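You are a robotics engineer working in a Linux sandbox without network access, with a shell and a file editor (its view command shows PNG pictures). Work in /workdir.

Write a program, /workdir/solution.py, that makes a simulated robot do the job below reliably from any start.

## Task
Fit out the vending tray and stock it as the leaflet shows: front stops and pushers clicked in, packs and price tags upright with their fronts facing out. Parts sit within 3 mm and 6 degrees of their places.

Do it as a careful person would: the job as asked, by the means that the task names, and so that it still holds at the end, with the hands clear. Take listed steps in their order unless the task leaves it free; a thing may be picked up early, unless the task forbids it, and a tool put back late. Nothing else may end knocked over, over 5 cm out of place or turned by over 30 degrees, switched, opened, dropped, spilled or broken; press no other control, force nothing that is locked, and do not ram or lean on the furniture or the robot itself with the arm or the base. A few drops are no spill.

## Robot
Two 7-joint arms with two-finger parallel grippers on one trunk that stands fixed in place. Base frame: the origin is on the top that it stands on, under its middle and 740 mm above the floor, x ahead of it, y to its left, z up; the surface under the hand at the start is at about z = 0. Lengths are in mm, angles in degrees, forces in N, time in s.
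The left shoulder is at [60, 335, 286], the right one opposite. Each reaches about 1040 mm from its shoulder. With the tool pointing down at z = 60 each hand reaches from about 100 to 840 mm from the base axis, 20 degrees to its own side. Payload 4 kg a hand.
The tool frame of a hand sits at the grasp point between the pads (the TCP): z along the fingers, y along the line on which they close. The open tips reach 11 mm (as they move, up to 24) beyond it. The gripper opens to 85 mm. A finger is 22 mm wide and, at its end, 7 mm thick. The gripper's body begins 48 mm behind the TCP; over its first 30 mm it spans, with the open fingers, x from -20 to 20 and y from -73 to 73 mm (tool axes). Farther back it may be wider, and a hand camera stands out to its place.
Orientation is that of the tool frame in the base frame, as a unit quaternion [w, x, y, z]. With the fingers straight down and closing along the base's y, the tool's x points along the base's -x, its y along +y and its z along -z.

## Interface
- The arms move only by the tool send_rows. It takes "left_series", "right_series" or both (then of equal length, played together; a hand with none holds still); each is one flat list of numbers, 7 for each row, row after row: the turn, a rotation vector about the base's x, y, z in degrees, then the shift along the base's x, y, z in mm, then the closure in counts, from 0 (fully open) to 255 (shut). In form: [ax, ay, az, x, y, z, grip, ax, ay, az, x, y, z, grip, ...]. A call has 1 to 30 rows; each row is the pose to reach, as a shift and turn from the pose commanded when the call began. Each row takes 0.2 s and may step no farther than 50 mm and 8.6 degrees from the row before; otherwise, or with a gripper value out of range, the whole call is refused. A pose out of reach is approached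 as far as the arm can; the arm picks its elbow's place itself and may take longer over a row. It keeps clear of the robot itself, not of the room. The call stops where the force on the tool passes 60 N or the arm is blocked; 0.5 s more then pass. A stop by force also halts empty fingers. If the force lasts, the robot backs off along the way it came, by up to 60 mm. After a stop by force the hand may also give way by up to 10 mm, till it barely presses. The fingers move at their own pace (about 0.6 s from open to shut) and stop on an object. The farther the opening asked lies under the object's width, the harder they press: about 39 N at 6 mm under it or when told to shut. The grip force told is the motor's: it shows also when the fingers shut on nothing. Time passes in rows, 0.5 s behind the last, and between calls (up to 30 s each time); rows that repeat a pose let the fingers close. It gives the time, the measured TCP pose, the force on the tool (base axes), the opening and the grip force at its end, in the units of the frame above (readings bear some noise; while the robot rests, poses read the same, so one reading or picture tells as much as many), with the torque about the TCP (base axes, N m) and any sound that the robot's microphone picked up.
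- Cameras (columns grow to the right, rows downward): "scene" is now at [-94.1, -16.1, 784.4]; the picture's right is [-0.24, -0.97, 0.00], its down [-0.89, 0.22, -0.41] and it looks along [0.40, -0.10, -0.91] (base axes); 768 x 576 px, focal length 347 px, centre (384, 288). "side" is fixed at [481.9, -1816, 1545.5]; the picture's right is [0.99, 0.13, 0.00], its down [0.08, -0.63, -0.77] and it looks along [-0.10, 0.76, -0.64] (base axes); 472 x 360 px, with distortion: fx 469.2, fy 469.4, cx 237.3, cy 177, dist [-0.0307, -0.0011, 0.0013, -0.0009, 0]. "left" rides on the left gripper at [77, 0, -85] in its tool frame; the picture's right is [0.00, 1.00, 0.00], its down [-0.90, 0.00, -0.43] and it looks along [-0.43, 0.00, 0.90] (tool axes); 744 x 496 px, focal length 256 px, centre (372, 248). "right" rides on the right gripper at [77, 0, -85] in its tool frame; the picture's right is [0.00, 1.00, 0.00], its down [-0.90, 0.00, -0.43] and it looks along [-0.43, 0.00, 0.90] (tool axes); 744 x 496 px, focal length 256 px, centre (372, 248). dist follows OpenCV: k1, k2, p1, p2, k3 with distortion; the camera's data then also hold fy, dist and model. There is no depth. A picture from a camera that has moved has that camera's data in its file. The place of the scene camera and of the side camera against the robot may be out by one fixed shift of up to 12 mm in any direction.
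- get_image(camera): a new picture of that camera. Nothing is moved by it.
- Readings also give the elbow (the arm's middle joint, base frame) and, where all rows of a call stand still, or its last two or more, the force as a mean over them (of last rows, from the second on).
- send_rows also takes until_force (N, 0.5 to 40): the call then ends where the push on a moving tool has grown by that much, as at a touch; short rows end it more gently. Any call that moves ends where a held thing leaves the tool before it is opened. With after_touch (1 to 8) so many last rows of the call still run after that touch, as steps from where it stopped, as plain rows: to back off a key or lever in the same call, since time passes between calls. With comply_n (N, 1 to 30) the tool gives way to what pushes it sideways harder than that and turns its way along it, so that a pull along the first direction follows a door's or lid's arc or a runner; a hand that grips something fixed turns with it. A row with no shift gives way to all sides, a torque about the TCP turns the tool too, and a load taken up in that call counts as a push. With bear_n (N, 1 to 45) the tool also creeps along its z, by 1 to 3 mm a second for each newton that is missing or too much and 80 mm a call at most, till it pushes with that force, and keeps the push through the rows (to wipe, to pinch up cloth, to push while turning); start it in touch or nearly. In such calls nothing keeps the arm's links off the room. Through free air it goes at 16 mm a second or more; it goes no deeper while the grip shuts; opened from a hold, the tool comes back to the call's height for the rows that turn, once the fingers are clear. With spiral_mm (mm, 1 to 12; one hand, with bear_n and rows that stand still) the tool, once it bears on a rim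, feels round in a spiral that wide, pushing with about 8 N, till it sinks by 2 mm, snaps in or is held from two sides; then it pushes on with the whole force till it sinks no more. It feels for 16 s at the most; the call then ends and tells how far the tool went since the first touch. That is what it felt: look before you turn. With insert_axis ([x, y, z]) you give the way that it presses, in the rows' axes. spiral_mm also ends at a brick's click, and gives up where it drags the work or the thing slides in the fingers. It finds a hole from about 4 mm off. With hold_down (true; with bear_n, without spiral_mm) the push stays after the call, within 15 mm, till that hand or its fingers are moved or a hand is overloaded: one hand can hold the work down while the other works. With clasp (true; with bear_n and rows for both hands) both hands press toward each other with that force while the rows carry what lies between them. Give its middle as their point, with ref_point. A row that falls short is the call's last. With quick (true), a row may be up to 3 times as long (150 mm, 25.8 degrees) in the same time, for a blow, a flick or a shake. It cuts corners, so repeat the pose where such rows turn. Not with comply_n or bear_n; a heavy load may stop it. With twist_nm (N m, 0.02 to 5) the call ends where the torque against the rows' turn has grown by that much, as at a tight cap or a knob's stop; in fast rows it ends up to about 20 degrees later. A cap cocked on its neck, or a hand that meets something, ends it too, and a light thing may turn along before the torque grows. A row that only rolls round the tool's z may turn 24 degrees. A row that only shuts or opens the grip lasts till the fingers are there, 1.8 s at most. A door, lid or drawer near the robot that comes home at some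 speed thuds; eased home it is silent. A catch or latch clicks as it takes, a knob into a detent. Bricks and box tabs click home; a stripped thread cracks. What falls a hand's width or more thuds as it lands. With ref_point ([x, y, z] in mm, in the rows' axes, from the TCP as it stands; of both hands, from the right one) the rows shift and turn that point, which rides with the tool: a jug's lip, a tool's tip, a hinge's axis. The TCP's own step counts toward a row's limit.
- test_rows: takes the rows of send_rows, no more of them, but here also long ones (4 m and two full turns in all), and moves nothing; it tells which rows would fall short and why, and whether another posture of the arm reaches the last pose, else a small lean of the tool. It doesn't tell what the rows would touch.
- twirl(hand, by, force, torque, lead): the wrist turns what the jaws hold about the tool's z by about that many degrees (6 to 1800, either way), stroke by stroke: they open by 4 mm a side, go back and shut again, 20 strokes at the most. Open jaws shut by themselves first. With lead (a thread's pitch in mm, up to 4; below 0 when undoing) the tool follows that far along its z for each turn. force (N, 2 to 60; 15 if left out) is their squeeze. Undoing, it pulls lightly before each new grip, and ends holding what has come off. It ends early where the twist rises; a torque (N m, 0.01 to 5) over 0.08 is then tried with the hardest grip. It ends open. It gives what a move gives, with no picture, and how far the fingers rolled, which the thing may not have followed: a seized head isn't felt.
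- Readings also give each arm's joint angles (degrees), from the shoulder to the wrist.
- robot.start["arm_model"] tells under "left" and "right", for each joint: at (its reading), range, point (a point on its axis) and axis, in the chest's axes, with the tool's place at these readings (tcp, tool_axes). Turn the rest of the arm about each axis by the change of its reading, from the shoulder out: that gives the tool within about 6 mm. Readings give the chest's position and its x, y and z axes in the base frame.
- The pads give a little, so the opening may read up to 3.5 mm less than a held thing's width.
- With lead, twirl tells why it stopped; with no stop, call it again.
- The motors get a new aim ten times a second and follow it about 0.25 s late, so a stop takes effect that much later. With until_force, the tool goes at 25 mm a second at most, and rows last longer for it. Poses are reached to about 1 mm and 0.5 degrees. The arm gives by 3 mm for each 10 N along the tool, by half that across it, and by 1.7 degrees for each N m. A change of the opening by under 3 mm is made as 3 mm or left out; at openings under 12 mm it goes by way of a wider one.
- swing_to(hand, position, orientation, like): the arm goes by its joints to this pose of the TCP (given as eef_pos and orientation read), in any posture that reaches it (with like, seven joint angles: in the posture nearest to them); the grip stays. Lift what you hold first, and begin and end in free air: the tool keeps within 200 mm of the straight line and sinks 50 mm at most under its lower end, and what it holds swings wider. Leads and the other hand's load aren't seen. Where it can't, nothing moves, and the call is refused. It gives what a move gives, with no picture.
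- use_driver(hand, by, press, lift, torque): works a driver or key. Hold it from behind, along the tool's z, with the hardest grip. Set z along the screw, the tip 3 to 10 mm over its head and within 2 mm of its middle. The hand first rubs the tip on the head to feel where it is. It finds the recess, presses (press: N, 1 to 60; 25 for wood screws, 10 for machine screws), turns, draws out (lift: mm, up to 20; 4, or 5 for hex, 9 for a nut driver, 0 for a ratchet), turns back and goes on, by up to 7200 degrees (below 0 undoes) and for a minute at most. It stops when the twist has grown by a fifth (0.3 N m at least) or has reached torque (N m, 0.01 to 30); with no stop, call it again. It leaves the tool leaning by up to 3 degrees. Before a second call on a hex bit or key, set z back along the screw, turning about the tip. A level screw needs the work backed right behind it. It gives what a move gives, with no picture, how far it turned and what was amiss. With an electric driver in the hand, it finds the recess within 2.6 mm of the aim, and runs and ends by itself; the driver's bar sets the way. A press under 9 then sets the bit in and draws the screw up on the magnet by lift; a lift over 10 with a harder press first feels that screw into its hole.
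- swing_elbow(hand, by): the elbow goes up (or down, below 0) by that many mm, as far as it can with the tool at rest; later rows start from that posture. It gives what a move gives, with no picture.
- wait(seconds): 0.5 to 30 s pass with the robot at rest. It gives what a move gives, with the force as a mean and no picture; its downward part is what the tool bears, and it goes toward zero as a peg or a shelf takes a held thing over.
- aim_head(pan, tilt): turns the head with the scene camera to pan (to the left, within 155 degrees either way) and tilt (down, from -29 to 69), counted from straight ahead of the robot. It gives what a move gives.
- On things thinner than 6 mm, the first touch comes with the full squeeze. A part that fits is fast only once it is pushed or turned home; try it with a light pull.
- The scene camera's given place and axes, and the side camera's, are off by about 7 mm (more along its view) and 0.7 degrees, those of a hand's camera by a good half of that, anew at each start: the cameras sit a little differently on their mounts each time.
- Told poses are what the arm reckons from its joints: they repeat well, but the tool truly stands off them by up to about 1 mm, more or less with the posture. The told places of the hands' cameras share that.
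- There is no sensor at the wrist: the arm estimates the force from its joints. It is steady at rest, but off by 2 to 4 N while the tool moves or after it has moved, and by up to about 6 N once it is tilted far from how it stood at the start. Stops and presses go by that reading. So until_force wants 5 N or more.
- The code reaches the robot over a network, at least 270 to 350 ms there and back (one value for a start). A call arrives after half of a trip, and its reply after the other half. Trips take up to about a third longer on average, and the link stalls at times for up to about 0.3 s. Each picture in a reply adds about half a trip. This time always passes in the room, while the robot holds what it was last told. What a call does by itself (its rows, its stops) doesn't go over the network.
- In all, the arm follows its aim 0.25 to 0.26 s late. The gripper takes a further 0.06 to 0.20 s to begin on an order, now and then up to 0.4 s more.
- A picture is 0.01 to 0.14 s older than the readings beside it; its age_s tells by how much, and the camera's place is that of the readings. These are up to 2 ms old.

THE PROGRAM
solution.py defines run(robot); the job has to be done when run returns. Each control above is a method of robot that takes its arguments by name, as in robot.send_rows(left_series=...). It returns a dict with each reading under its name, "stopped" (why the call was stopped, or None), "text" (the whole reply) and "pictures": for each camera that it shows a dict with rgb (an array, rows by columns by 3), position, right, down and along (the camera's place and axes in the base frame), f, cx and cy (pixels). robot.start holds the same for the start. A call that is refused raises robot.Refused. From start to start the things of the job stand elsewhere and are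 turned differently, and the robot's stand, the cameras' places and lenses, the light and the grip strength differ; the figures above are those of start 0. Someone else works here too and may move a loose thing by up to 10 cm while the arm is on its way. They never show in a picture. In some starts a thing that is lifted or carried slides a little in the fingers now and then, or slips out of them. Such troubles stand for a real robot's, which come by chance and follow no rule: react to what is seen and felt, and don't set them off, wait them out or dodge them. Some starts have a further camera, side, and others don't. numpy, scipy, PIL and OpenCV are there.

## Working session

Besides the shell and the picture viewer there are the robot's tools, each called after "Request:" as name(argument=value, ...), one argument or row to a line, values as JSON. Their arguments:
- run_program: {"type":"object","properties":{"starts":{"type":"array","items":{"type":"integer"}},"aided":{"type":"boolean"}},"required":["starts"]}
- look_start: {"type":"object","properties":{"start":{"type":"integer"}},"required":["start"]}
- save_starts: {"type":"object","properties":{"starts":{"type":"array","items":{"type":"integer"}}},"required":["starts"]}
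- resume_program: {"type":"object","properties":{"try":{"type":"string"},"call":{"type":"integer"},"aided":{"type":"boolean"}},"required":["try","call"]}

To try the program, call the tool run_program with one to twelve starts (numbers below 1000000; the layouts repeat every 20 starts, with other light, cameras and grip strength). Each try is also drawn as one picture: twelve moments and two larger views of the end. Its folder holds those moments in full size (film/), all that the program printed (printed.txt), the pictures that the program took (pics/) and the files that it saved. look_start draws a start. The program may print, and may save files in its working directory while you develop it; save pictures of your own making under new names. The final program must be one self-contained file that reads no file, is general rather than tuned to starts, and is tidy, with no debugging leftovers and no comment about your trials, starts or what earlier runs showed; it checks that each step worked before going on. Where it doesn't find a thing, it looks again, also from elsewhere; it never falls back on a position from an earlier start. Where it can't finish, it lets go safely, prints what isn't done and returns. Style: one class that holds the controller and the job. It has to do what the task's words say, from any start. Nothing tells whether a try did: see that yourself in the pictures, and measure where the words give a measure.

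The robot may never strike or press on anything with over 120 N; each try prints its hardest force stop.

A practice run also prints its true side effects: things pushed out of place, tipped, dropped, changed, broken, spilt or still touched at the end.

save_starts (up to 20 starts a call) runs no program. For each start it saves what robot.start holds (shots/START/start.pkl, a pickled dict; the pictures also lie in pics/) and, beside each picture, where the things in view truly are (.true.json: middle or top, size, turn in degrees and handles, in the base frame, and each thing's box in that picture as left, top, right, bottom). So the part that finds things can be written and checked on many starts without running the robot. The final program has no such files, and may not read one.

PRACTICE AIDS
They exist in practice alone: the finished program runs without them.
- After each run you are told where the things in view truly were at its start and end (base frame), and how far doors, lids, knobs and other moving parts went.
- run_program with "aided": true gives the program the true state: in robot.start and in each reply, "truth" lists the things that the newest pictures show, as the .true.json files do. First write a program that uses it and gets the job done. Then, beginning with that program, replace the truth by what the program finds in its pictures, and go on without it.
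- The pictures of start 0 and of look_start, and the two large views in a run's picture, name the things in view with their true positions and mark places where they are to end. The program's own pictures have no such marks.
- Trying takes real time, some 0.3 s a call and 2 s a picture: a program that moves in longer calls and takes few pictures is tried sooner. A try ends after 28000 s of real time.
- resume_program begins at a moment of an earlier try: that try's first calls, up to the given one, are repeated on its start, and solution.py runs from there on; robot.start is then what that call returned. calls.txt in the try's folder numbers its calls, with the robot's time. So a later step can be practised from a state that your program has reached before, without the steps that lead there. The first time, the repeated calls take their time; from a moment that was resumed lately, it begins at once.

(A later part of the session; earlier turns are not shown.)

```bash
cd /workdir; ls; wc -l src/*; cat build.sh
```

```text
__pycache__
ba.py
base.py
build.sh
cal.pkl
cf.py
dev.py
e1.py
e2.py
e3.py
e4.py
e5.py
ed.py
foot.py
gs.py
js.py
lg.sh
lst.py
mk.sh
mont.py
o1.py
o2.py
o3.py
o4.py
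o5.py
pics
r5.py
runs
rv.py
shots
solution.py
src
src_ctx3
start0
sv.py
t1.py
t2.py
t3.py
t4.py
t5.py
t6.py
t7.py
v1.py
x003l.npy
x004r.npy
  129 src/a_geom.py
  255 src/b_shapes.py
  205 src/c_vision.py
  361 src/d_parts.py
  204 src/e_plan.py
  676 src/f_job.py
 1830 total
#!/bin/bash
# build.sh            -> final file ; build.sh dev [ONLY-expr] [resume.pkl]
cd /workdir; cat src/[a-f]_*.py > solution.py
if [ "$1" = dev ]; then cat foot.py >> solution.py; echo "ONLY = ${2:-None}" >> solution.py
  if [ -n "$3" ]; then python3 -c "print('RESUME =',open('$3','rb').read())" >> solution.py; else echo "RESUME = None" >> solution.py; fi; fi
python3 -m py_compile solution.py
```

```bash
cd /workdir; cat src/a_geom.py src/b_shapes.py
```

```text
"""Fits out the vending tray and stocks it as the leaflet shows.

Lengths are in mm and angles in degrees; a pose is a 4 x 4 matrix. A part's frame has its origin in
the middle of its underside, x along the lanes (its front faces -x) and z up. The tray's frame lies
on the table under the middle of the three stripes.
"""
import itertools
from types import SimpleNamespace as Record

import cv2
import numpy as np
from scipy.ndimage import percentile_filter
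from scipy.optimize import least_squares
from scipy.spatial import ConvexHull
from scipy.spatial.transform import Rotation

SIDE = {"left": 1, "right": -1}
OTHER = {"left": "right", "right": "left"}
X, Y, Z = np.eye(3)


# ---------------------------------------------------------------- poses

def turn(axis, degrees):
    """Pose (or stack of poses) that turns about the x, y or z axis."""
    angle = np.radians(np.asarray(degrees, float))
    i, j = {"x": (1, 2), "y": (2, 0), "z": (0, 1)}[axis]
    pose = np.tile(np.eye(4), angle.shape + (1, 1))
    pose[..., i, i] = pose[..., j, j] = np.cos(angle)
    pose[..., j, i] = np.sin(angle)
    pose[..., i, j] = -np.sin(angle)
    return pose


def shift(x=0.0, y=0.0, z=0.0):
    pose = np.eye(4)
    pose[:3, 3] = x, y, z
    return pose


def small_move(move):
    """Pose from a shift and a rotation vector."""
    pose = shift(*move[:3])
    pose[:3, :3] = cv2.Rodrigues(np.radians(np.asarray(move[3:6], float)))[0]
    return pose


def inverse(pose):
    return np.linalg.inv(pose)


def apply(pose, points):
    return np.asarray(points, float) @ pose[:3, :3].T + pose[:3, 3]


def unit(vectors):
    return vectors / (np.linalg.norm(vectors, axis=-1, keepdims=True) + 1e-12)


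def wrap(degrees):
    return (degrees + 180.0) % 360.0 - 180.0


def turn_between(a, b):
    """Rotation vector, about the base's axes, that takes pose a to pose b."""
    return Rotation.from_matrix(b[:3, :3] @ a[:3, :3].T).as_rotvec(degrees=True)


def apart(a, b):
    """Distance and angle between two poses."""
    return np.linalg.norm(a[:3, 3] - b[:3, 3]), np.linalg.norm(turn_between(a, b))


def between(a, b, share):
    pose = small_move(np.r_[0, 0, 0, share * turn_between(a, b)]) @ a
    pose[:3, 3] = a[:3, 3] + share * (b[:3, 3] - a[:3, 3])
    return pose


def raised(pose, height):
    return shift(z=height) @ pose


def pointing_down(x, y, z, yaw=0.0):
    """Tool pose with the fingers straight down; at yaw 0 the hand camera looks forward."""
    return shift(x, y, z) @ turn("z", yaw) @ turn("y", 180)


# ---------------------------------------------------------------- arm

UPPER_ARM, FOREARM, HAND_LENGTH = 421.0, 314.5, 309.5
SWIVELS = np.array([10.0, -5.0, 25.0, -20.0, 40.0, 55.0])


def euler_zyz(pose):
    return (np.degrees(np.arctan2(pose[..., 1, 2], pose[..., 0, 2])),
            np.degrees(np.arccos(np.clip(pose[..., 2, 2], -1, 1))),
            np.degrees(np.arctan2(pose[..., 2, 1], -pose[..., 2, 0])))


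def arm_postures(shoulder, side, tool, swivel):
    """Joint angles, elbow and wrist for tool poses; swivel leans the elbow outward from upright."""
    wrist = tool[..., :3, 3] - HAND_LENGTH * tool[..., :3, 2]
    line = wrist - shoulder
    span = np.linalg.norm(line, axis=-1)
    at_shoulder, at_wrist = (
        np.degrees(np.arccos(np.clip((a * a + span ** 2 - b * b) / (2 * a * span), -1, 1)))
        for a, b in ((UPPER_ARM, FOREARM), (FOREARM, UPPER_ARM)))
    plane = (turn("z", np.degrees(np.arctan2(line[..., 1], line[..., 0])))
             @ turn("y", -np.degrees(np.arcsin(line[..., 2] / span))) @ turn("x", -side * swivel))
    upper = plane @ turn("y", 90 - at_shoulder)
    j1, j2, j3 = euler_zyz(upper)
    back = np.where(np.abs(j3) > 90, 180.0, 0.0)
    j1, j2, j3 = wrap(j1 + back), np.where(back > 0, -j2, j2), wrap(j3 + back)
    j5, j6, j7 = euler_zyz(np.swapaxes(plane @ turn("y", 90 + at_wrist), -1, -2) @ tool)
    joints = np.stack(np.broadcast_arrays(
        -side * j1, j2, side * j3, at_shoulder + at_wrist, side * j5, j6, side * wrap(j7 + 180)), -1)
    elbow = shoulder + UPPER_ARM * upper[..., :3, 2]
    return joints, elbow, np.broadcast_to(wrist, elbow.shape)


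def strain(joints, swivel):
    """How awkward postures are; infinite where a joint is at or near its end."""
    room = np.stack([170 - np.abs(joints[..., 0]), 115 - np.abs(joints[..., 1]),
                     2 * (141 - joints[..., 3]), joints[..., 3] - 20, 160 - np.abs(joints[..., 4]),
                     2 * (111 - joints[..., 5]), 2 * (joints[..., 5] - 12),
                     168 - np.abs(joints[..., 6])], -1)
    cost = ((swivel - 10) / 45) ** 2 + np.sum(np.clip(1 - room / 25, 0, 1) ** 2, -1)
    return np.where(room.min(-1) > 0, cost, np.inf)


# ---------------------------------------------------------------- shapes

CORNERS = np.array(list(itertools.product((-1.0, 1.0), repeat=3)))
CIRCLE = turn("z", np.arange(0, 360, 36))[:, :3, 0]
NO_BOXES = np.zeros((0, 4, 4))


def block(x, y, z, pose=np.eye(4)):
    """A box from three (low, high) spans, as its middle pose with the half sizes in the last row."""
    spans = np.array([x, y, z], float)
    box = pose @ shift(*spans.mean(1))
    box[3, :3] = np.abs(spans[:, 1] - spans[:, 0]) / 2
    return box


def placed(pose, boxes):
    """Boxes moved by a pose; a stack of poses gives a stack of sets."""
    pose = np.asarray(pose)[..., None, :, :]
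    moved = np.broadcast_to(boxes, np.broadcast_shapes(pose.shape, boxes.shape)).copy()
    moved[..., :3, :] = pose[..., :3, :3] @ boxes[..., :3, :]
    moved[..., :3, 3] += pose[..., :3, 3]
    return moved


def grown(boxes, margin):
    boxes = boxes.copy()
    boxes[..., 3, :3] += margin
    return boxes


def corners(boxes):
    local = CORNERS * boxes[..., None, 3, :3]
    return local @ np.swapaxes(boxes[..., :3, :3], -1, -2) + boxes[..., None, :3, 3]


def box_distance(points, boxes):
    """Distance of each point to each box; negative inside."""
    local = np.einsum("...mi,mij->...mj", points[..., None, :] - boxes[:, :3, 3], boxes[:, :3, :3])
    out = np.abs(local) - boxes[:, 3, :3]
    return np.linalg.norm(np.maximum(out, 0), axis=-1) + np.minimum(out.max(-1), 0)


def clearance(moving, fixed, enough=30.0):
    """Least gap, by separating axes, from each of a stack of box sets to a fixed set of boxes."""
    sets = moving.reshape(-1, *moving.shape[-3:])
    gaps = np.full(len(sets), enough)
    rough = box_distance(sets[..., :3, 3], fixed) - np.linalg.norm(sets[..., 3, :3], axis=-1)[..., None]
    which, i, j = np.nonzero(rough < enough)
    if len(which):
        a, b = sets[which, i], fixed[j]
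        axes_a, axes_b = np.swapaxes(a[:, :3, :3], 1, 2), np.swapaxes(b[:, :3, :3], 1, 2)
        across = np.cross(axes_a[:, :, None], axes_b[:, None]).reshape(-1, 9, 3)
        axes = np.concatenate([axes_a, axes_b, unit(across)], 1)
        gap = (np.abs(axes @ (a[:, :3, 3:] - b[:, :3, 3:]))
               - np.abs(axes @ a[:, :3, :3]) @ a[:, 3, :3, None]
               - np.abs(axes @ b[:, :3, :3]) @ b[:, 3, :3, None])[..., 0]
        gap[np.linalg.norm(axes, axis=-1) < 0.5] = -np.inf
        np.minimum.at(gaps, which, gap.max(1))
    return gaps.reshape(moving.shape[:-3])


def box_hits(origin, rays, boxes):
    """Distance along each ray to the first box that it meets."""
    middles = boxes[:, :3, 3] - origin
    miss = np.sum(middles ** 2, 1) - np.maximum(rays @ middles.T, 0) ** 2
    depth = np.full(len(rays), np.inf)
    for box in boxes[np.any(miss < np.sum(boxes[:, 3, :3] ** 2, 1), 0)]:
        start, way = (origin - box[:3, 3]) @ box[:3, :3], box[:3, :3].T @ rays.T + 1e-12
        a, b = (-box[3, :3] - start)[:, None] / way, (box[3, :3] - start)[:, None] / way
        near, far = np.minimum(a, b).max(0), np.maximum(a, b).min(0)
        depth = np.where((near < far) & (near > 0), np.minimum(near, depth), depth)
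    return depth


def solid(points):
    """Convex piece: its planes, and its faces as rings of corners."""
    points = np.asarray(points, float)
    planes = np.unique(ConvexHull(points).equations.round(6) + 0.0, axis=0)
    faces = []
    for plane in planes:
        face = points[np.abs(points @ plane[:3] + plane[3]) < 1e-3]
        spokes = face - face.mean(0)
        faces.append(face[np.argsort(np.arctan2(np.cross(spokes[0], spokes) @ plane[:3],
                                                spokes @ spokes[0]))])
    return Record(points=points, planes=planes, faces=faces)


def prism(outline, half_width):
    return solid([(x, y, z) for x, z in outline for y in (-half_width, half_width)])


def slab(x, half_width, z):
    return prism([(x[0], z[0]), (x[1], z[0]), (x[1], z[1]), (x[0], z[1])], half_width)


def inside(pieces, points):
    return np.any([np.all(points @ p.planes[:, :3].T + p.planes[:, 3] < 0, -1) for p in pieces], 0)


def piece_hits(origin, rays, pieces):
    """Distance along each ray to the first piece that it meets, and the normal of the face met."""
    depth, normal = np.full(len(rays), np.inf), np.zeros((len(rays), 3))
    for piece in pieces:
        slope = piece.planes[:, :3] @ rays.T + 1e-12
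        reach = -(piece.planes[:, :3] @ origin + piece.planes[:, 3])[:, None] / slope
        entries = np.where(slope < 0, reach, -np.inf)
        near = entries.max(0)
        first = (near < np.where(slope > 0, reach, np.inf).min(0)) & (near < depth) & (near > 0)
        depth[first], normal[first] = near[first], piece.planes[entries[:, first].argmax(0), :3]
    return depth, normal


def edge_samples(pieces, spacing):
    """Points along the real edges of a union of convex pieces, with their directions."""
    found = {}
    ring = np.radians(np.arange(11.0, 360.0, 22.5))[:, None]
    for face in (face for piece in pieces for face in piece.faces):
        for a, b in zip(face, np.roll(face, 1, 0)):
            count = max(3, int(np.linalg.norm(b - a) / spacing))
            along = unit(b - a)
            u = unit(np.cross(along, Z if abs(along[2]) < 0.9 else X))
            around = 0.2 * (np.cos(ring) * u + np.sin(ring) * np.cross(along, u))
            for point in a + (b - a) * ((np.arange(count) + 1.0) / (count + 1))[:, None]:
                if inside(pieces, point + around).sum() not in (8, 16):
                    found[tuple(point.round(1))] = np.r_[point, along]
    return np.array(list(found.values()))


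def resting_poses(pieces):
    """The poses in which a shape rests on a level top, upright first."""
    points = np.vstack([piece.points for piece in pieces])
    centre = np.average([piece.points.mean(0) for piece in pieces], 0,
                        [ConvexHull(piece.points).volume for piece in pieces])
    hull, poses = solid(points[ConvexHull(points).vertices]), []
    for plane in sorted(hull.planes, key=lambda plane: plane[2]):
        height = -(centre @ plane[:3] + plane[3])
        if np.all(hull.planes[:, :3] @ (centre + height * plane[:3]) + hull.planes[:, 3] < 1e-3):
            pose = np.eye(4)
            pose[:3, :3] = Rotation.align_vectors([-Z], [plane[:3]])[0].as_matrix()
            spread = apply(pose, points)
            low, high = spread.min(0), spread.max(0)
            poses.append(shift(*-(low + high)[:2] / 2, -low[2]) @ pose)
    return poses


def shape(name, pieces, holes=(), spacing=3.0, plate=False, rounding=0.0):
    """A kind of part. `alike` are the poses that leave its form unchanged; rounded edges show a little inside."""
    points = np.vstack([piece.points for piece in pieces])
    low, high = points.min(0), points.max(0)
    middle = (low + high) / 2
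    shown = [solid(middle + (piece.points - middle) * (1 - 2 * rounding / (high - low))) for piece in pieces]
    edges = [edge_samples(shown, spacing)]
    for hole in holes:
        edges.append(np.c_[hole + 3 * CIRCLE, np.cross(Z, CIRCLE)])
    flips = [shift(*middle) @ flip @ shift(*-middle)
             for flip in (np.eye(4), turn("z", 180), turn("x", 180), turn("y", 180))]
    alike = [flip for flip in flips if np.linalg.norm(
        apply(flip, points)[:, None] - points, axis=-1).min(1).max() < 1e-3]
    rests = []
    for pose in resting_poses(pieces):
        tall = apply(pose, points)[:, 2].max()
        known = any(np.allclose((pose @ flip)[2, :3], rest[2, :3], atol=1e-3)
                    for flip in alike for rest in rests)
        if not known and not (plate and rests and tall > 10):
            rests.append(pose)
    boxes = np.array([block(*np.c_[p.points.min(0), p.points.max(0)]) for p in pieces])
    return Record(name=name, pieces=shown, points=points, size=high - low, middle=middle,
                  edges=np.vstack(edges), holes=np.array(holes), alike=alike, rests=rests, boxes=boxes)


DIVIDER = shape("divider", [prism([(-81.5, 0), (81.5, 0), (81.5, 28), (69.5, 40), (-69.5, 40),
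                                   (-81.5, 28)], 2)], spacing=4.0, plate=True)
STOP = shape("front stop", [slab((-7, 7), 25, (0, 6)), slab((4, 7), 25, (6, 30))],
             [(-1.5, y, z) for y in (-13, 13) for z in (0, 6)])
PUSHER = shape("pusher", [slab((-12.5, 12.5), 20, (0, 6)), slab((-12.5, -8.5), 20, (6, 50)),
                          prism([(-8.5, 6), (10.5, 6), (-8.5, 30)], 2)],
               [(4.5, y, z) for y in (-13, 13) for z in (0, 6)])
TAG = shape("price tag", [slab((-2, 2), 21, (0, 32))], plate=True)
SMALL_PACK = shape("small pack", [slab((-12.5, 12.5), 25, (0, 74))], spacing=4.0, rounding=0.45)
LARGE_PACK = shape("large pack", [slab((-25, 25), 34, (0, 105))], spacing=5.0, rounding=0.45)


def tip_reach(gap):
    """How far the finger tips reach beyond the TCP at this opening."""
    return np.interp(gap, (12, 25, 40, 50, 60, 70, 85), (24.1, 23.7, 22.6, 21.1, 19.1, 16.4, 11.0))


def limb(a, b, half):
    """Box between two points."""
    pose = shift(*a)
    pose[:3, :3] = Rotation.align_vectors([np.subtract(b, a)], [Z])[0].as_matrix()
    return block((-half, half), (-half, half), (0, np.linalg.norm(np.subtract(b, a))), pose)


def link(a, b, half_x, half_thick):
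    """Box between two (y, z) points of the tool frame."""
    along = np.subtract(b, a)
    pose = shift(0, *a) @ turn("x", np.degrees(np.arctan2(along[1], along[0])))
    return block((-half_x, half_x), (-4, np.hypot(*along) + 4), (-half_thick, half_thick), pose)


def gripper_boxes(gap):
    """The hand in the tool frame: the two pads first, the camera and the wrist last."""
    y, z = gap / 2, tip_reach(gap)
    knuckle = np.interp(gap, (0, 50, 85), (56, 61, 62)), np.interp(gap, (0, 50, 85), (-64, -75, -87))
    finger = np.array([block((-11, 11), (y, y + 7), (z - 38, z)),
                       block((-8, 8), (y + 7, y + 11), (z - 38, z - 6)),
                       block((-14, 14), (y + 1, y + 17), (z - 50, z - 30)),
                       block((-14, 14), (y + 10, y + 31), (z - 57, z - 42)),
                       link((y + 8, z - 45), (13, -77), 20, 6),
                       link((y + 26, z - 51), knuckle, 14, 6)])
    fingers = np.stack([finger, placed(turn("z", 180), finger)], 1).reshape(-1, 4, 4)
    return np.concatenate([fingers, [
        block((-20, 20), (-25, 25), (-80, -62)), block((-20, 20), (-66, 66), (-95, -72)),
        block((-38, 38), (-40, 40), (-145, -80)), block((38, 100), (-22, 22), (-125, -80)),
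        block((-46, 85), (-47, 47), (-200, -142)), block((-48, 48), (-48, 48), (-360, -200))]])


# ---------------------------------------------------------------- the tray and what is fixed round it

PLATE = 12.0
LANES = {"purple": 70.0, "red": 0.0, "teal": -70.0}
TRAY_BOXES = np.array([
    block((-113, 84), (-154, 154), (0, 4)), block((-107, 79), (-138, 138), (0, PLATE)),
    block((-94, -80.3), (-138, 138), (0, 26)), block((64, 78), (-138, 138), (0, 26))]
    + [block((-105.4, -95.4), (y - 24, y + 24), (0, 26)) for y in LANES.values()]
    + [block((x - 2.5, x + 2.5), (y + side - 2.5, y + side + 2.5), (0, 20))
       for x in (-73.2, 10.2) for y in LANES.values() for side in (-13, 13)])
RACK, HOLDER = shift(63.6, 260), shift(128.6)
BENCH_BOXES = np.array(
    [block((-58, 58), (-67, 67), (0, 4), RACK), block((-10.5, 10.5), (-114, 114), (0, 4), HOLDER)]
    + [block((x - 5, x + 5), (-67, 67), (0, 17), RACK) for x in (-53, 53)]
    + [block((-5.5, 5.5), (y - 24, y + 24), (0, 14), HOLDER) for y in (-75, 0, 75)])
LEAFLET_BOXES = np.array([block((-6, 8), (-215, 215), (0, 302), turn("y", 30)),
                          block((-8, 6), (-215, 215), (0, 302), shift(297) @ turn("y", -30))])

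SHOULDERS = {hand: np.array([60.0, 335.0 * side, 286.0]) for hand, side in SIDE.items()}
TABLE = block((-400, 900), (-900, 900), (-200, 0))
BODY_BOXES = np.array(
    [block((-48, 48), (-48, 48), (0, 90)), block((-50, 72), (-28, 28), (70, 170)),
     limb((0, 0, 150), (-140, 0, 800), 25)]
    + [block((-46, 46), (-46, 46), (0, 330), shift(*shoulder[:2])) for shoulder in SHOULDERS.values()])

# What is printed on fronts, backs and sides: kind, middle from the top, half width and half height.
PACK_FRONTS = {
    "purple": [("text", 0.87, 0.9, 0.08), ("oval", 0.38, 0.6, 0.2), ("oval", 0.70, 0.93, 0.125)],
    "teal": [("text", 0.32, 0.7, 0.04), ("text", 0.88, 0.9, 0.05), ("panel", 0.145, 0.9, 0.115),
             ("oval", 0.585, 0.62, 0.21)],
    "red": [("text", 0.89, 0.9, 0.06), ("oval", 0.39, 0.61, 0.2), ("panel", 0.705, 0.92, 0.105)]}
PACK_BACK = [("text", 0.13, 0.6, 0.05), ("text", 0.59, 0.7, 0.04), ("panel", 0.37, 0.8, 0.16),
             ("panel", 0.78, 0.6, 0.12)]
PACK_SIDES = [("panel", 0.375, 2, 0.125)]
TAG_FRONT = [("text", 0.12, 0.9, 0.12), ("panel", 0.42, 0.88, 0.2)]
```

```bash
cd /workdir; cat src/e_plan.py
```

```text
# ---------------------------------------------------------------- grasps and routes

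def grasps_of(shape, *pinches):
    """Tool poses in the part's frame. A pinch gives the closing axis, the span that it closes on,
    the areas where the pads may bear, how deep they go, and the step from one grasp to the next."""
    rows = []
    for axis, span, areas, depths, step in pinches:
        closing, (u, v), width = np.eye(3)[axis], np.delete(np.eye(3), axis, 0), span[1] - span[0]
        cloud = np.array([a * u + b * v for us, vs in areas for a in np.arange(us[0] + 0.5, us[1])
                          for b in np.arange(vs[0] + 0.5, vs[1])]) + np.mean(span) * closing
        for angle in np.radians(np.arange(0, 360, 15)):
            approach = np.cos(angle) * u + np.sin(angle) * v
            across = np.cross(closing, approach)
            along, side = cloud @ approach, cloud @ across
            count = int(np.ptp(side) / 2 / step)
            for offset, depth in itertools.product(side.mean() + step * np.arange(-count, count + 1), depths):
                band = np.abs(side - offset) < 11
                tip = along[band].min() - 0.5 + depth
                met = band & (along < tip)
                for way in (1, -1) if met.sum() >= 48 else ():
                    pose = shift(*np.mean(span) * closing + offset * across + (tip - tip_reach(width)) * approach)
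                    pose[:3, :3] = np.c_[way * across, way * closing, approach]
                    rows.append((pose, width, met.sum(), cloud[met].mean(0), depth))
    pose, width, area, contact, depth = map(np.array, zip(*rows))
    free = hand_clearance(pose, width + 1.5, shape.boxes) > 0.3
    return Record(pose=pose[free], width=width[free], area=area[free], contact=contact[free], depth=depth[free])


def hand_clearance(tools, gaps, boxes, enough=10.0):
    """Clearance of the hand at each of these poses and openings."""
    found = np.zeros(len(tools))
    for gap in np.unique(gaps):
        found[gaps == gap] = clearance(placed(tools[gaps == gap], gripper_boxes(gap)), boxes, enough)
    return found


def pack_grasps(shape):
    x, y, z = ((-size / 2, size / 2) for size in shape.size)
    z = (0, shape.size[2])
    return grasps_of(shape, (1, y, [(x, z)], (23, 16), 7), (0, x, [(y, z)], (23,), 9))


DIVIDER.grasps = grasps_of(DIVIDER, (1, (-2, 2), [((-69.5, 69.5), (0, 40))], (18,), 6),
                           (2, (0, 40), [((-69.5, 69.5), (-2, 2))], (3.6,), 3))
STOP.grasps = grasps_of(STOP, (0, (4, 7), [((-25, 25), (6, 30))], (13,), 4),
                        (1, (-25, 25), [((-7, 7), (0, 6)), ((4, 7), (6, 30))], (9, 11.5, 16), 4))
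PUSHER.grasps = grasps_of(PUSHER, (0, (-12.5, -8.5), [((-20, 20), (6, 50))], (15,), 4),
                          (1, (-20, 20), [((-12, 12), (0, 6)), ((-12.5, -8.5), (6, 50))], (14, 22), 5))
TAG.grasps = grasps_of(TAG, (0, (-2, 2), [((-21, 21), (0, 32))], (13,), 4),
                       (1, (-21, 21), [((-2, 2), (0, 32))], (3.6,), 4),
                       (2, (0, 32), [((-2, 2), (-21, 21))], (3.6,), 4))
SMALL_PACK.grasps, LARGE_PACK.grasps = pack_grasps(SMALL_PACK), pack_grasps(LARGE_PACK)


def lean_of(tools):
    return np.degrees(np.arccos(np.clip(-tools[..., 2, 2], -1, 1)))


def reach_cost(hand, tools):
    """How awkward each tool pose is for this arm; infinite where it is out of reach."""
    joints, elbow, wrist = arm_postures(SHOULDERS[hand], SIDE[hand], tools[..., None, :, :], SWIVELS)
    cost = np.where(elbow[..., 2] > 200, strain(joints, SWIVELS), np.inf).min(-1)
    radius = np.linalg.norm((wrist[..., 0, :] - SHOULDERS[hand])[..., :2], axis=-1)
    from_mast = np.linalg.norm(wrist[..., 0, :2] - (-40, 0), axis=-1)
    usable = (radius > 150) & (from_mast > 150) & (np.abs(joints[..., 0, 6]) < 168)
    straight_wrist = ramp(joints[..., 5].min(-1), 24, 8)
    return np.where(usable, cost + ramp(from_mast, 230, 150) + 2 * straight_wrist, np.inf)


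def tightness(gaps, least, ample):
    """Cost of a clearance: none where it is ample, infinite below the least."""
    return np.where(gaps > least, 2.5 * ramp(gaps, ample, least) ** 2, np.inf)


def grasp_costs(hand, part, pose, boxes, rise, extras):
    """Cost of each of the part's grasps with the part at this pose and the hand coming down on it,
    and the opening to come with."""
    grasps = part.shape.grasps
    tools = pose @ grasps.pose
    cost, opening = np.full(len(tools), np.inf), grasps.width + extras[0]
    which = np.nonzero(lean_of(tools) < 62)[0]
    base = (reach_cost(hand, tools[which]) + reach_cost(hand, raised(tools[which], rise))) / 2
    low = boxes[:, 2, 3] + boxes[:, 3, 2] < PLATE + 1
    fine = np.isfinite(base)
    fine[fine] = hand_clearance(tools[which[fine]], grasps.width[which[fine]], boxes[low]) > 0.1
    which, base = which[fine], base[fine] + (lean_of(tools[which[fine]]) / 45) ** 2
    things = np.concatenate([boxes[~low], placed(pose, part.shape.boxes)])
    ledges = boxes[low & (boxes[:, 2, 3] > 0)]
    for k, extra in enumerate(extras):
        gaps = np.minimum(grasps.width[which] + extra, 85)
        room = np.min([hand_clearance(raised(tools[which], height), gaps, things[:-len(part.shape.boxes)])
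                       for height in (0, 18, 36, rise)], 0)
        trial = base + 0.4 * k + tightness(room, 0.8, 6)
        trial += tightness(hand_clearance(tools[which], gaps, ledges), 0.1, 3)
        trial[hand_clearance(tools[which], gaps, things[-len(part.shape.boxes):]) < 1] = np.inf
        better = trial < cost[which]
        cost[which[better]], opening[which[better]] = trial[better], gaps[better]
    return cost, opening


def hold_costs(part):
    """How poorly each grasp holds the part."""
    grasps = part.shape.grasps
    lever = np.linalg.norm(np.cross(grasps.contact - part.shape.middle, grasps.pose[:, :3, 1]), axis=1)
    return 1.5 * ramp(grasps.area, 300, 40) + 0.5 * lever / part.shape.size.max()


def seating_costs(part):
    """How poorly each grasp serves to set the part in its place while the hand camera watches it."""
    grasps = part.shape.grasps
    along = np.argmax(part.shape.size[:2])
    cost = (grasps.contact[:, along] / (0.15 * part.shape.size[along])) ** 2 + (lean_of(grasps.pose) / 25) ** 2
    if part.shape is DIVIDER:
        cost[np.abs(81.5 - grasps.contact[:, 0] * np.sign(grasps.pose[:, 0, 0]) - 72) > 22] = np.inf
    thin = np.abs(grasps.pose[:, 1 - along, 1]) > 0.9
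    return cost + 4.0 * (thin == (part.shape in (SMALL_PACK, LARGE_PACK)))


def hands_apart(first, first_width, seconds, second_widths):
    """Least gap between two hands on one part, as the second comes open and the first leaves open."""
    shut, loose = placed(first, gripper_boxes(first_width)), gripper_boxes(min(first_width + 12, 85))
    leaving = np.concatenate([placed(first @ shift(z=-back), loose) for back in (0, 25, 50)])
    coming = [hand_clearance(seconds @ shift(z=-back), np.minimum(second_widths + 16, 85), shut, 15.0)
              for back in (0, 25, 50)]
    return np.min(coming + [hand_clearance(seconds, second_widths, leaving, 15.0)], 0)


def meeting_place(giver, first, second, spots, boxes):
    """Where to hold a part out so that both hands reach their grasps of it: (cost, its pose)."""
    down = unit(first[:3, 2] + second[:3, 2] + 1e-3 * first[:3, 0])
    across = -SIDE[giver] * unit(first[:3, 2] - second[:3, 2] + 1e-3 * first[:3, 0])
    level = np.eye(4)
    level[:3, :3] = Rotation.align_vectors([-Z, Y], [down, across])[0].as_matrix()
    level = level @ shift(*-(first[:3, 3] + second[:3, 3]) / 2)
    turns = np.array(list(itertools.product((0, -25, 25, -50, 50), (0, -20, 20), (0, -25, 25))))
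    poses = np.concatenate([shift(*spot) @ turn("z", turns[:, 0]) @ turn("x", turns[:, 1])
                            @ turn("y", turns[:, 2]) @ level for spot in spots])
    cost = np.repeat(0.15 * np.arange(len(spots)), len(turns))
    for hand, grasp in ((giver, first), (OTHER[giver], second)):
        for back in (0, 60):
            cost += 0.5 * reach_cost(hand, poses @ grasp @ shift(z=-back))
        cost += (lean_of(poses @ grasp) / 90) ** 2
    for k in np.argsort(cost)[:12]:
        hands = placed(poses[k] @ np.array([first, second]), gripper_boxes(60))
        if np.isfinite(cost[k]) and clearance(hands, boxes).min() > 25:
            return cost[k], poses[k]
    return np.inf, None


def sweep(hand, start, goal, roll, curved):
    """Tool poses from start to goal, with the wrist going round the shoulder or straight,
    and the last joint, now at roll, turning evenly."""
    shoulder, share = SHOULDERS[hand], np.linspace(0, 1, 33)[:, None]
    a, b = (pose[:3, 3] - HAND_LENGTH * pose[:3, 2] - shoulder for pose in (start, goal))
    wrist = a + share * (b - a)
    if curved:
        flat = np.exp(np.log(a[0] + 1j * a[1]) * (1 - share) + np.log(b[0] + 1j * b[1]) * share)
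        wrist[:, :2] = np.c_[flat.real, flat.imag]
    tilt = Rotation.align_vectors([goal[:3, 2]], [start[:3, 2]])[0].as_rotvec()
    poses = np.tile(np.eye(4), (len(share), 1, 1))
    poses[:, :3, :3] = Rotation.from_rotvec(share * tilt).as_matrix() @ start[:3, :3]
    poses[:, :3, 3] = shoulder + wrist + HAND_LENGTH * poses[:, :3, 2]
    rolls = arm_postures(shoulder, SIDE[hand], np.concatenate([poses, [goal]]), SWIVELS[0])[0][:, 6]
    along = np.unwrap(rolls[:-1], period=360)
    along += 360 * np.round((roll - along[0]) / 360)
    return poses @ turn("z", SIDE[hand] * (along[0] + share[:, 0] * (rolls[-1] - along[0]) - along))


def route(hand, start, goal, roll, load, boxes, lowest):
    """Rows for the lowest way from start to goal, up, across and down, on which hand and load stay clear.
    Only the boxes that are close at either end may be passed closely."""
    ends = np.array([clearance(placed(np.array([start, goal]), load), box[None], 6.0) for box in boxes])
    if ends[:, 1].min() < -1:
        return []
    boxes, best = grown(boxes, ends.min(1, keepdims=True) - 6), (np.inf, [])
    sweeps = [sweep(hand, start, goal, roll, curved) for curved in (False, True)]
    for level, poses in itertools.product(np.unique(np.maximum((0, 40, 65, 95, 130, 180, 280), lowest)), sweeps):
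        if level / 100 > best[0]:
            break
        poses = poses.copy()
        poses[:, 2, 3] += np.maximum(level - corners(placed(poses, load))[..., 2].min((1, 2)), 0)
        legs = [start, poses[0]], poses, [poses[-1], goal]
        upright = [between(*leg, share) for leg in legs[::2] for share in np.linspace(0, 1, 6)]
        awkward = reach_cost(hand, poses[2:-2])
        cost = (level / 100 + tightness(clearance(placed(poses, load), boxes).min(), 4.5, 20)
                + 0.2 * np.minimum(awkward, 5).max() + 0.7 * np.isinf(awkward).sum())
        if cost < best[0] and clearance(placed(np.array(upright), load), boxes).min() > 4.5:
            best = cost, legs
    rows = []
    for leg in best[1]:
        if max(apart(leg[0], leg[-1])) > 0.5:
            rows += rows[-1:] + in_steps(leg, 42.0, 8.0)
    return rows


def in_steps(poses, length, angle):
    """A path resampled so that no step is longer or turns more than this."""
    effort = np.cumsum([0] + [max(np.divide(apart(a, b), (length, angle))) + 1e-6
                              for a, b in zip(poses, poses[1:])])
    marks = np.interp(np.linspace(0, effort[-1], int(effort[-1]) + 2)[1:], effort, np.arange(len(poses)))
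    return [between(poses[k], poses[k + 1], mark - k)
            for mark, k in zip(marks, np.minimum(marks.astype(int), len(poses) - 2))]
```

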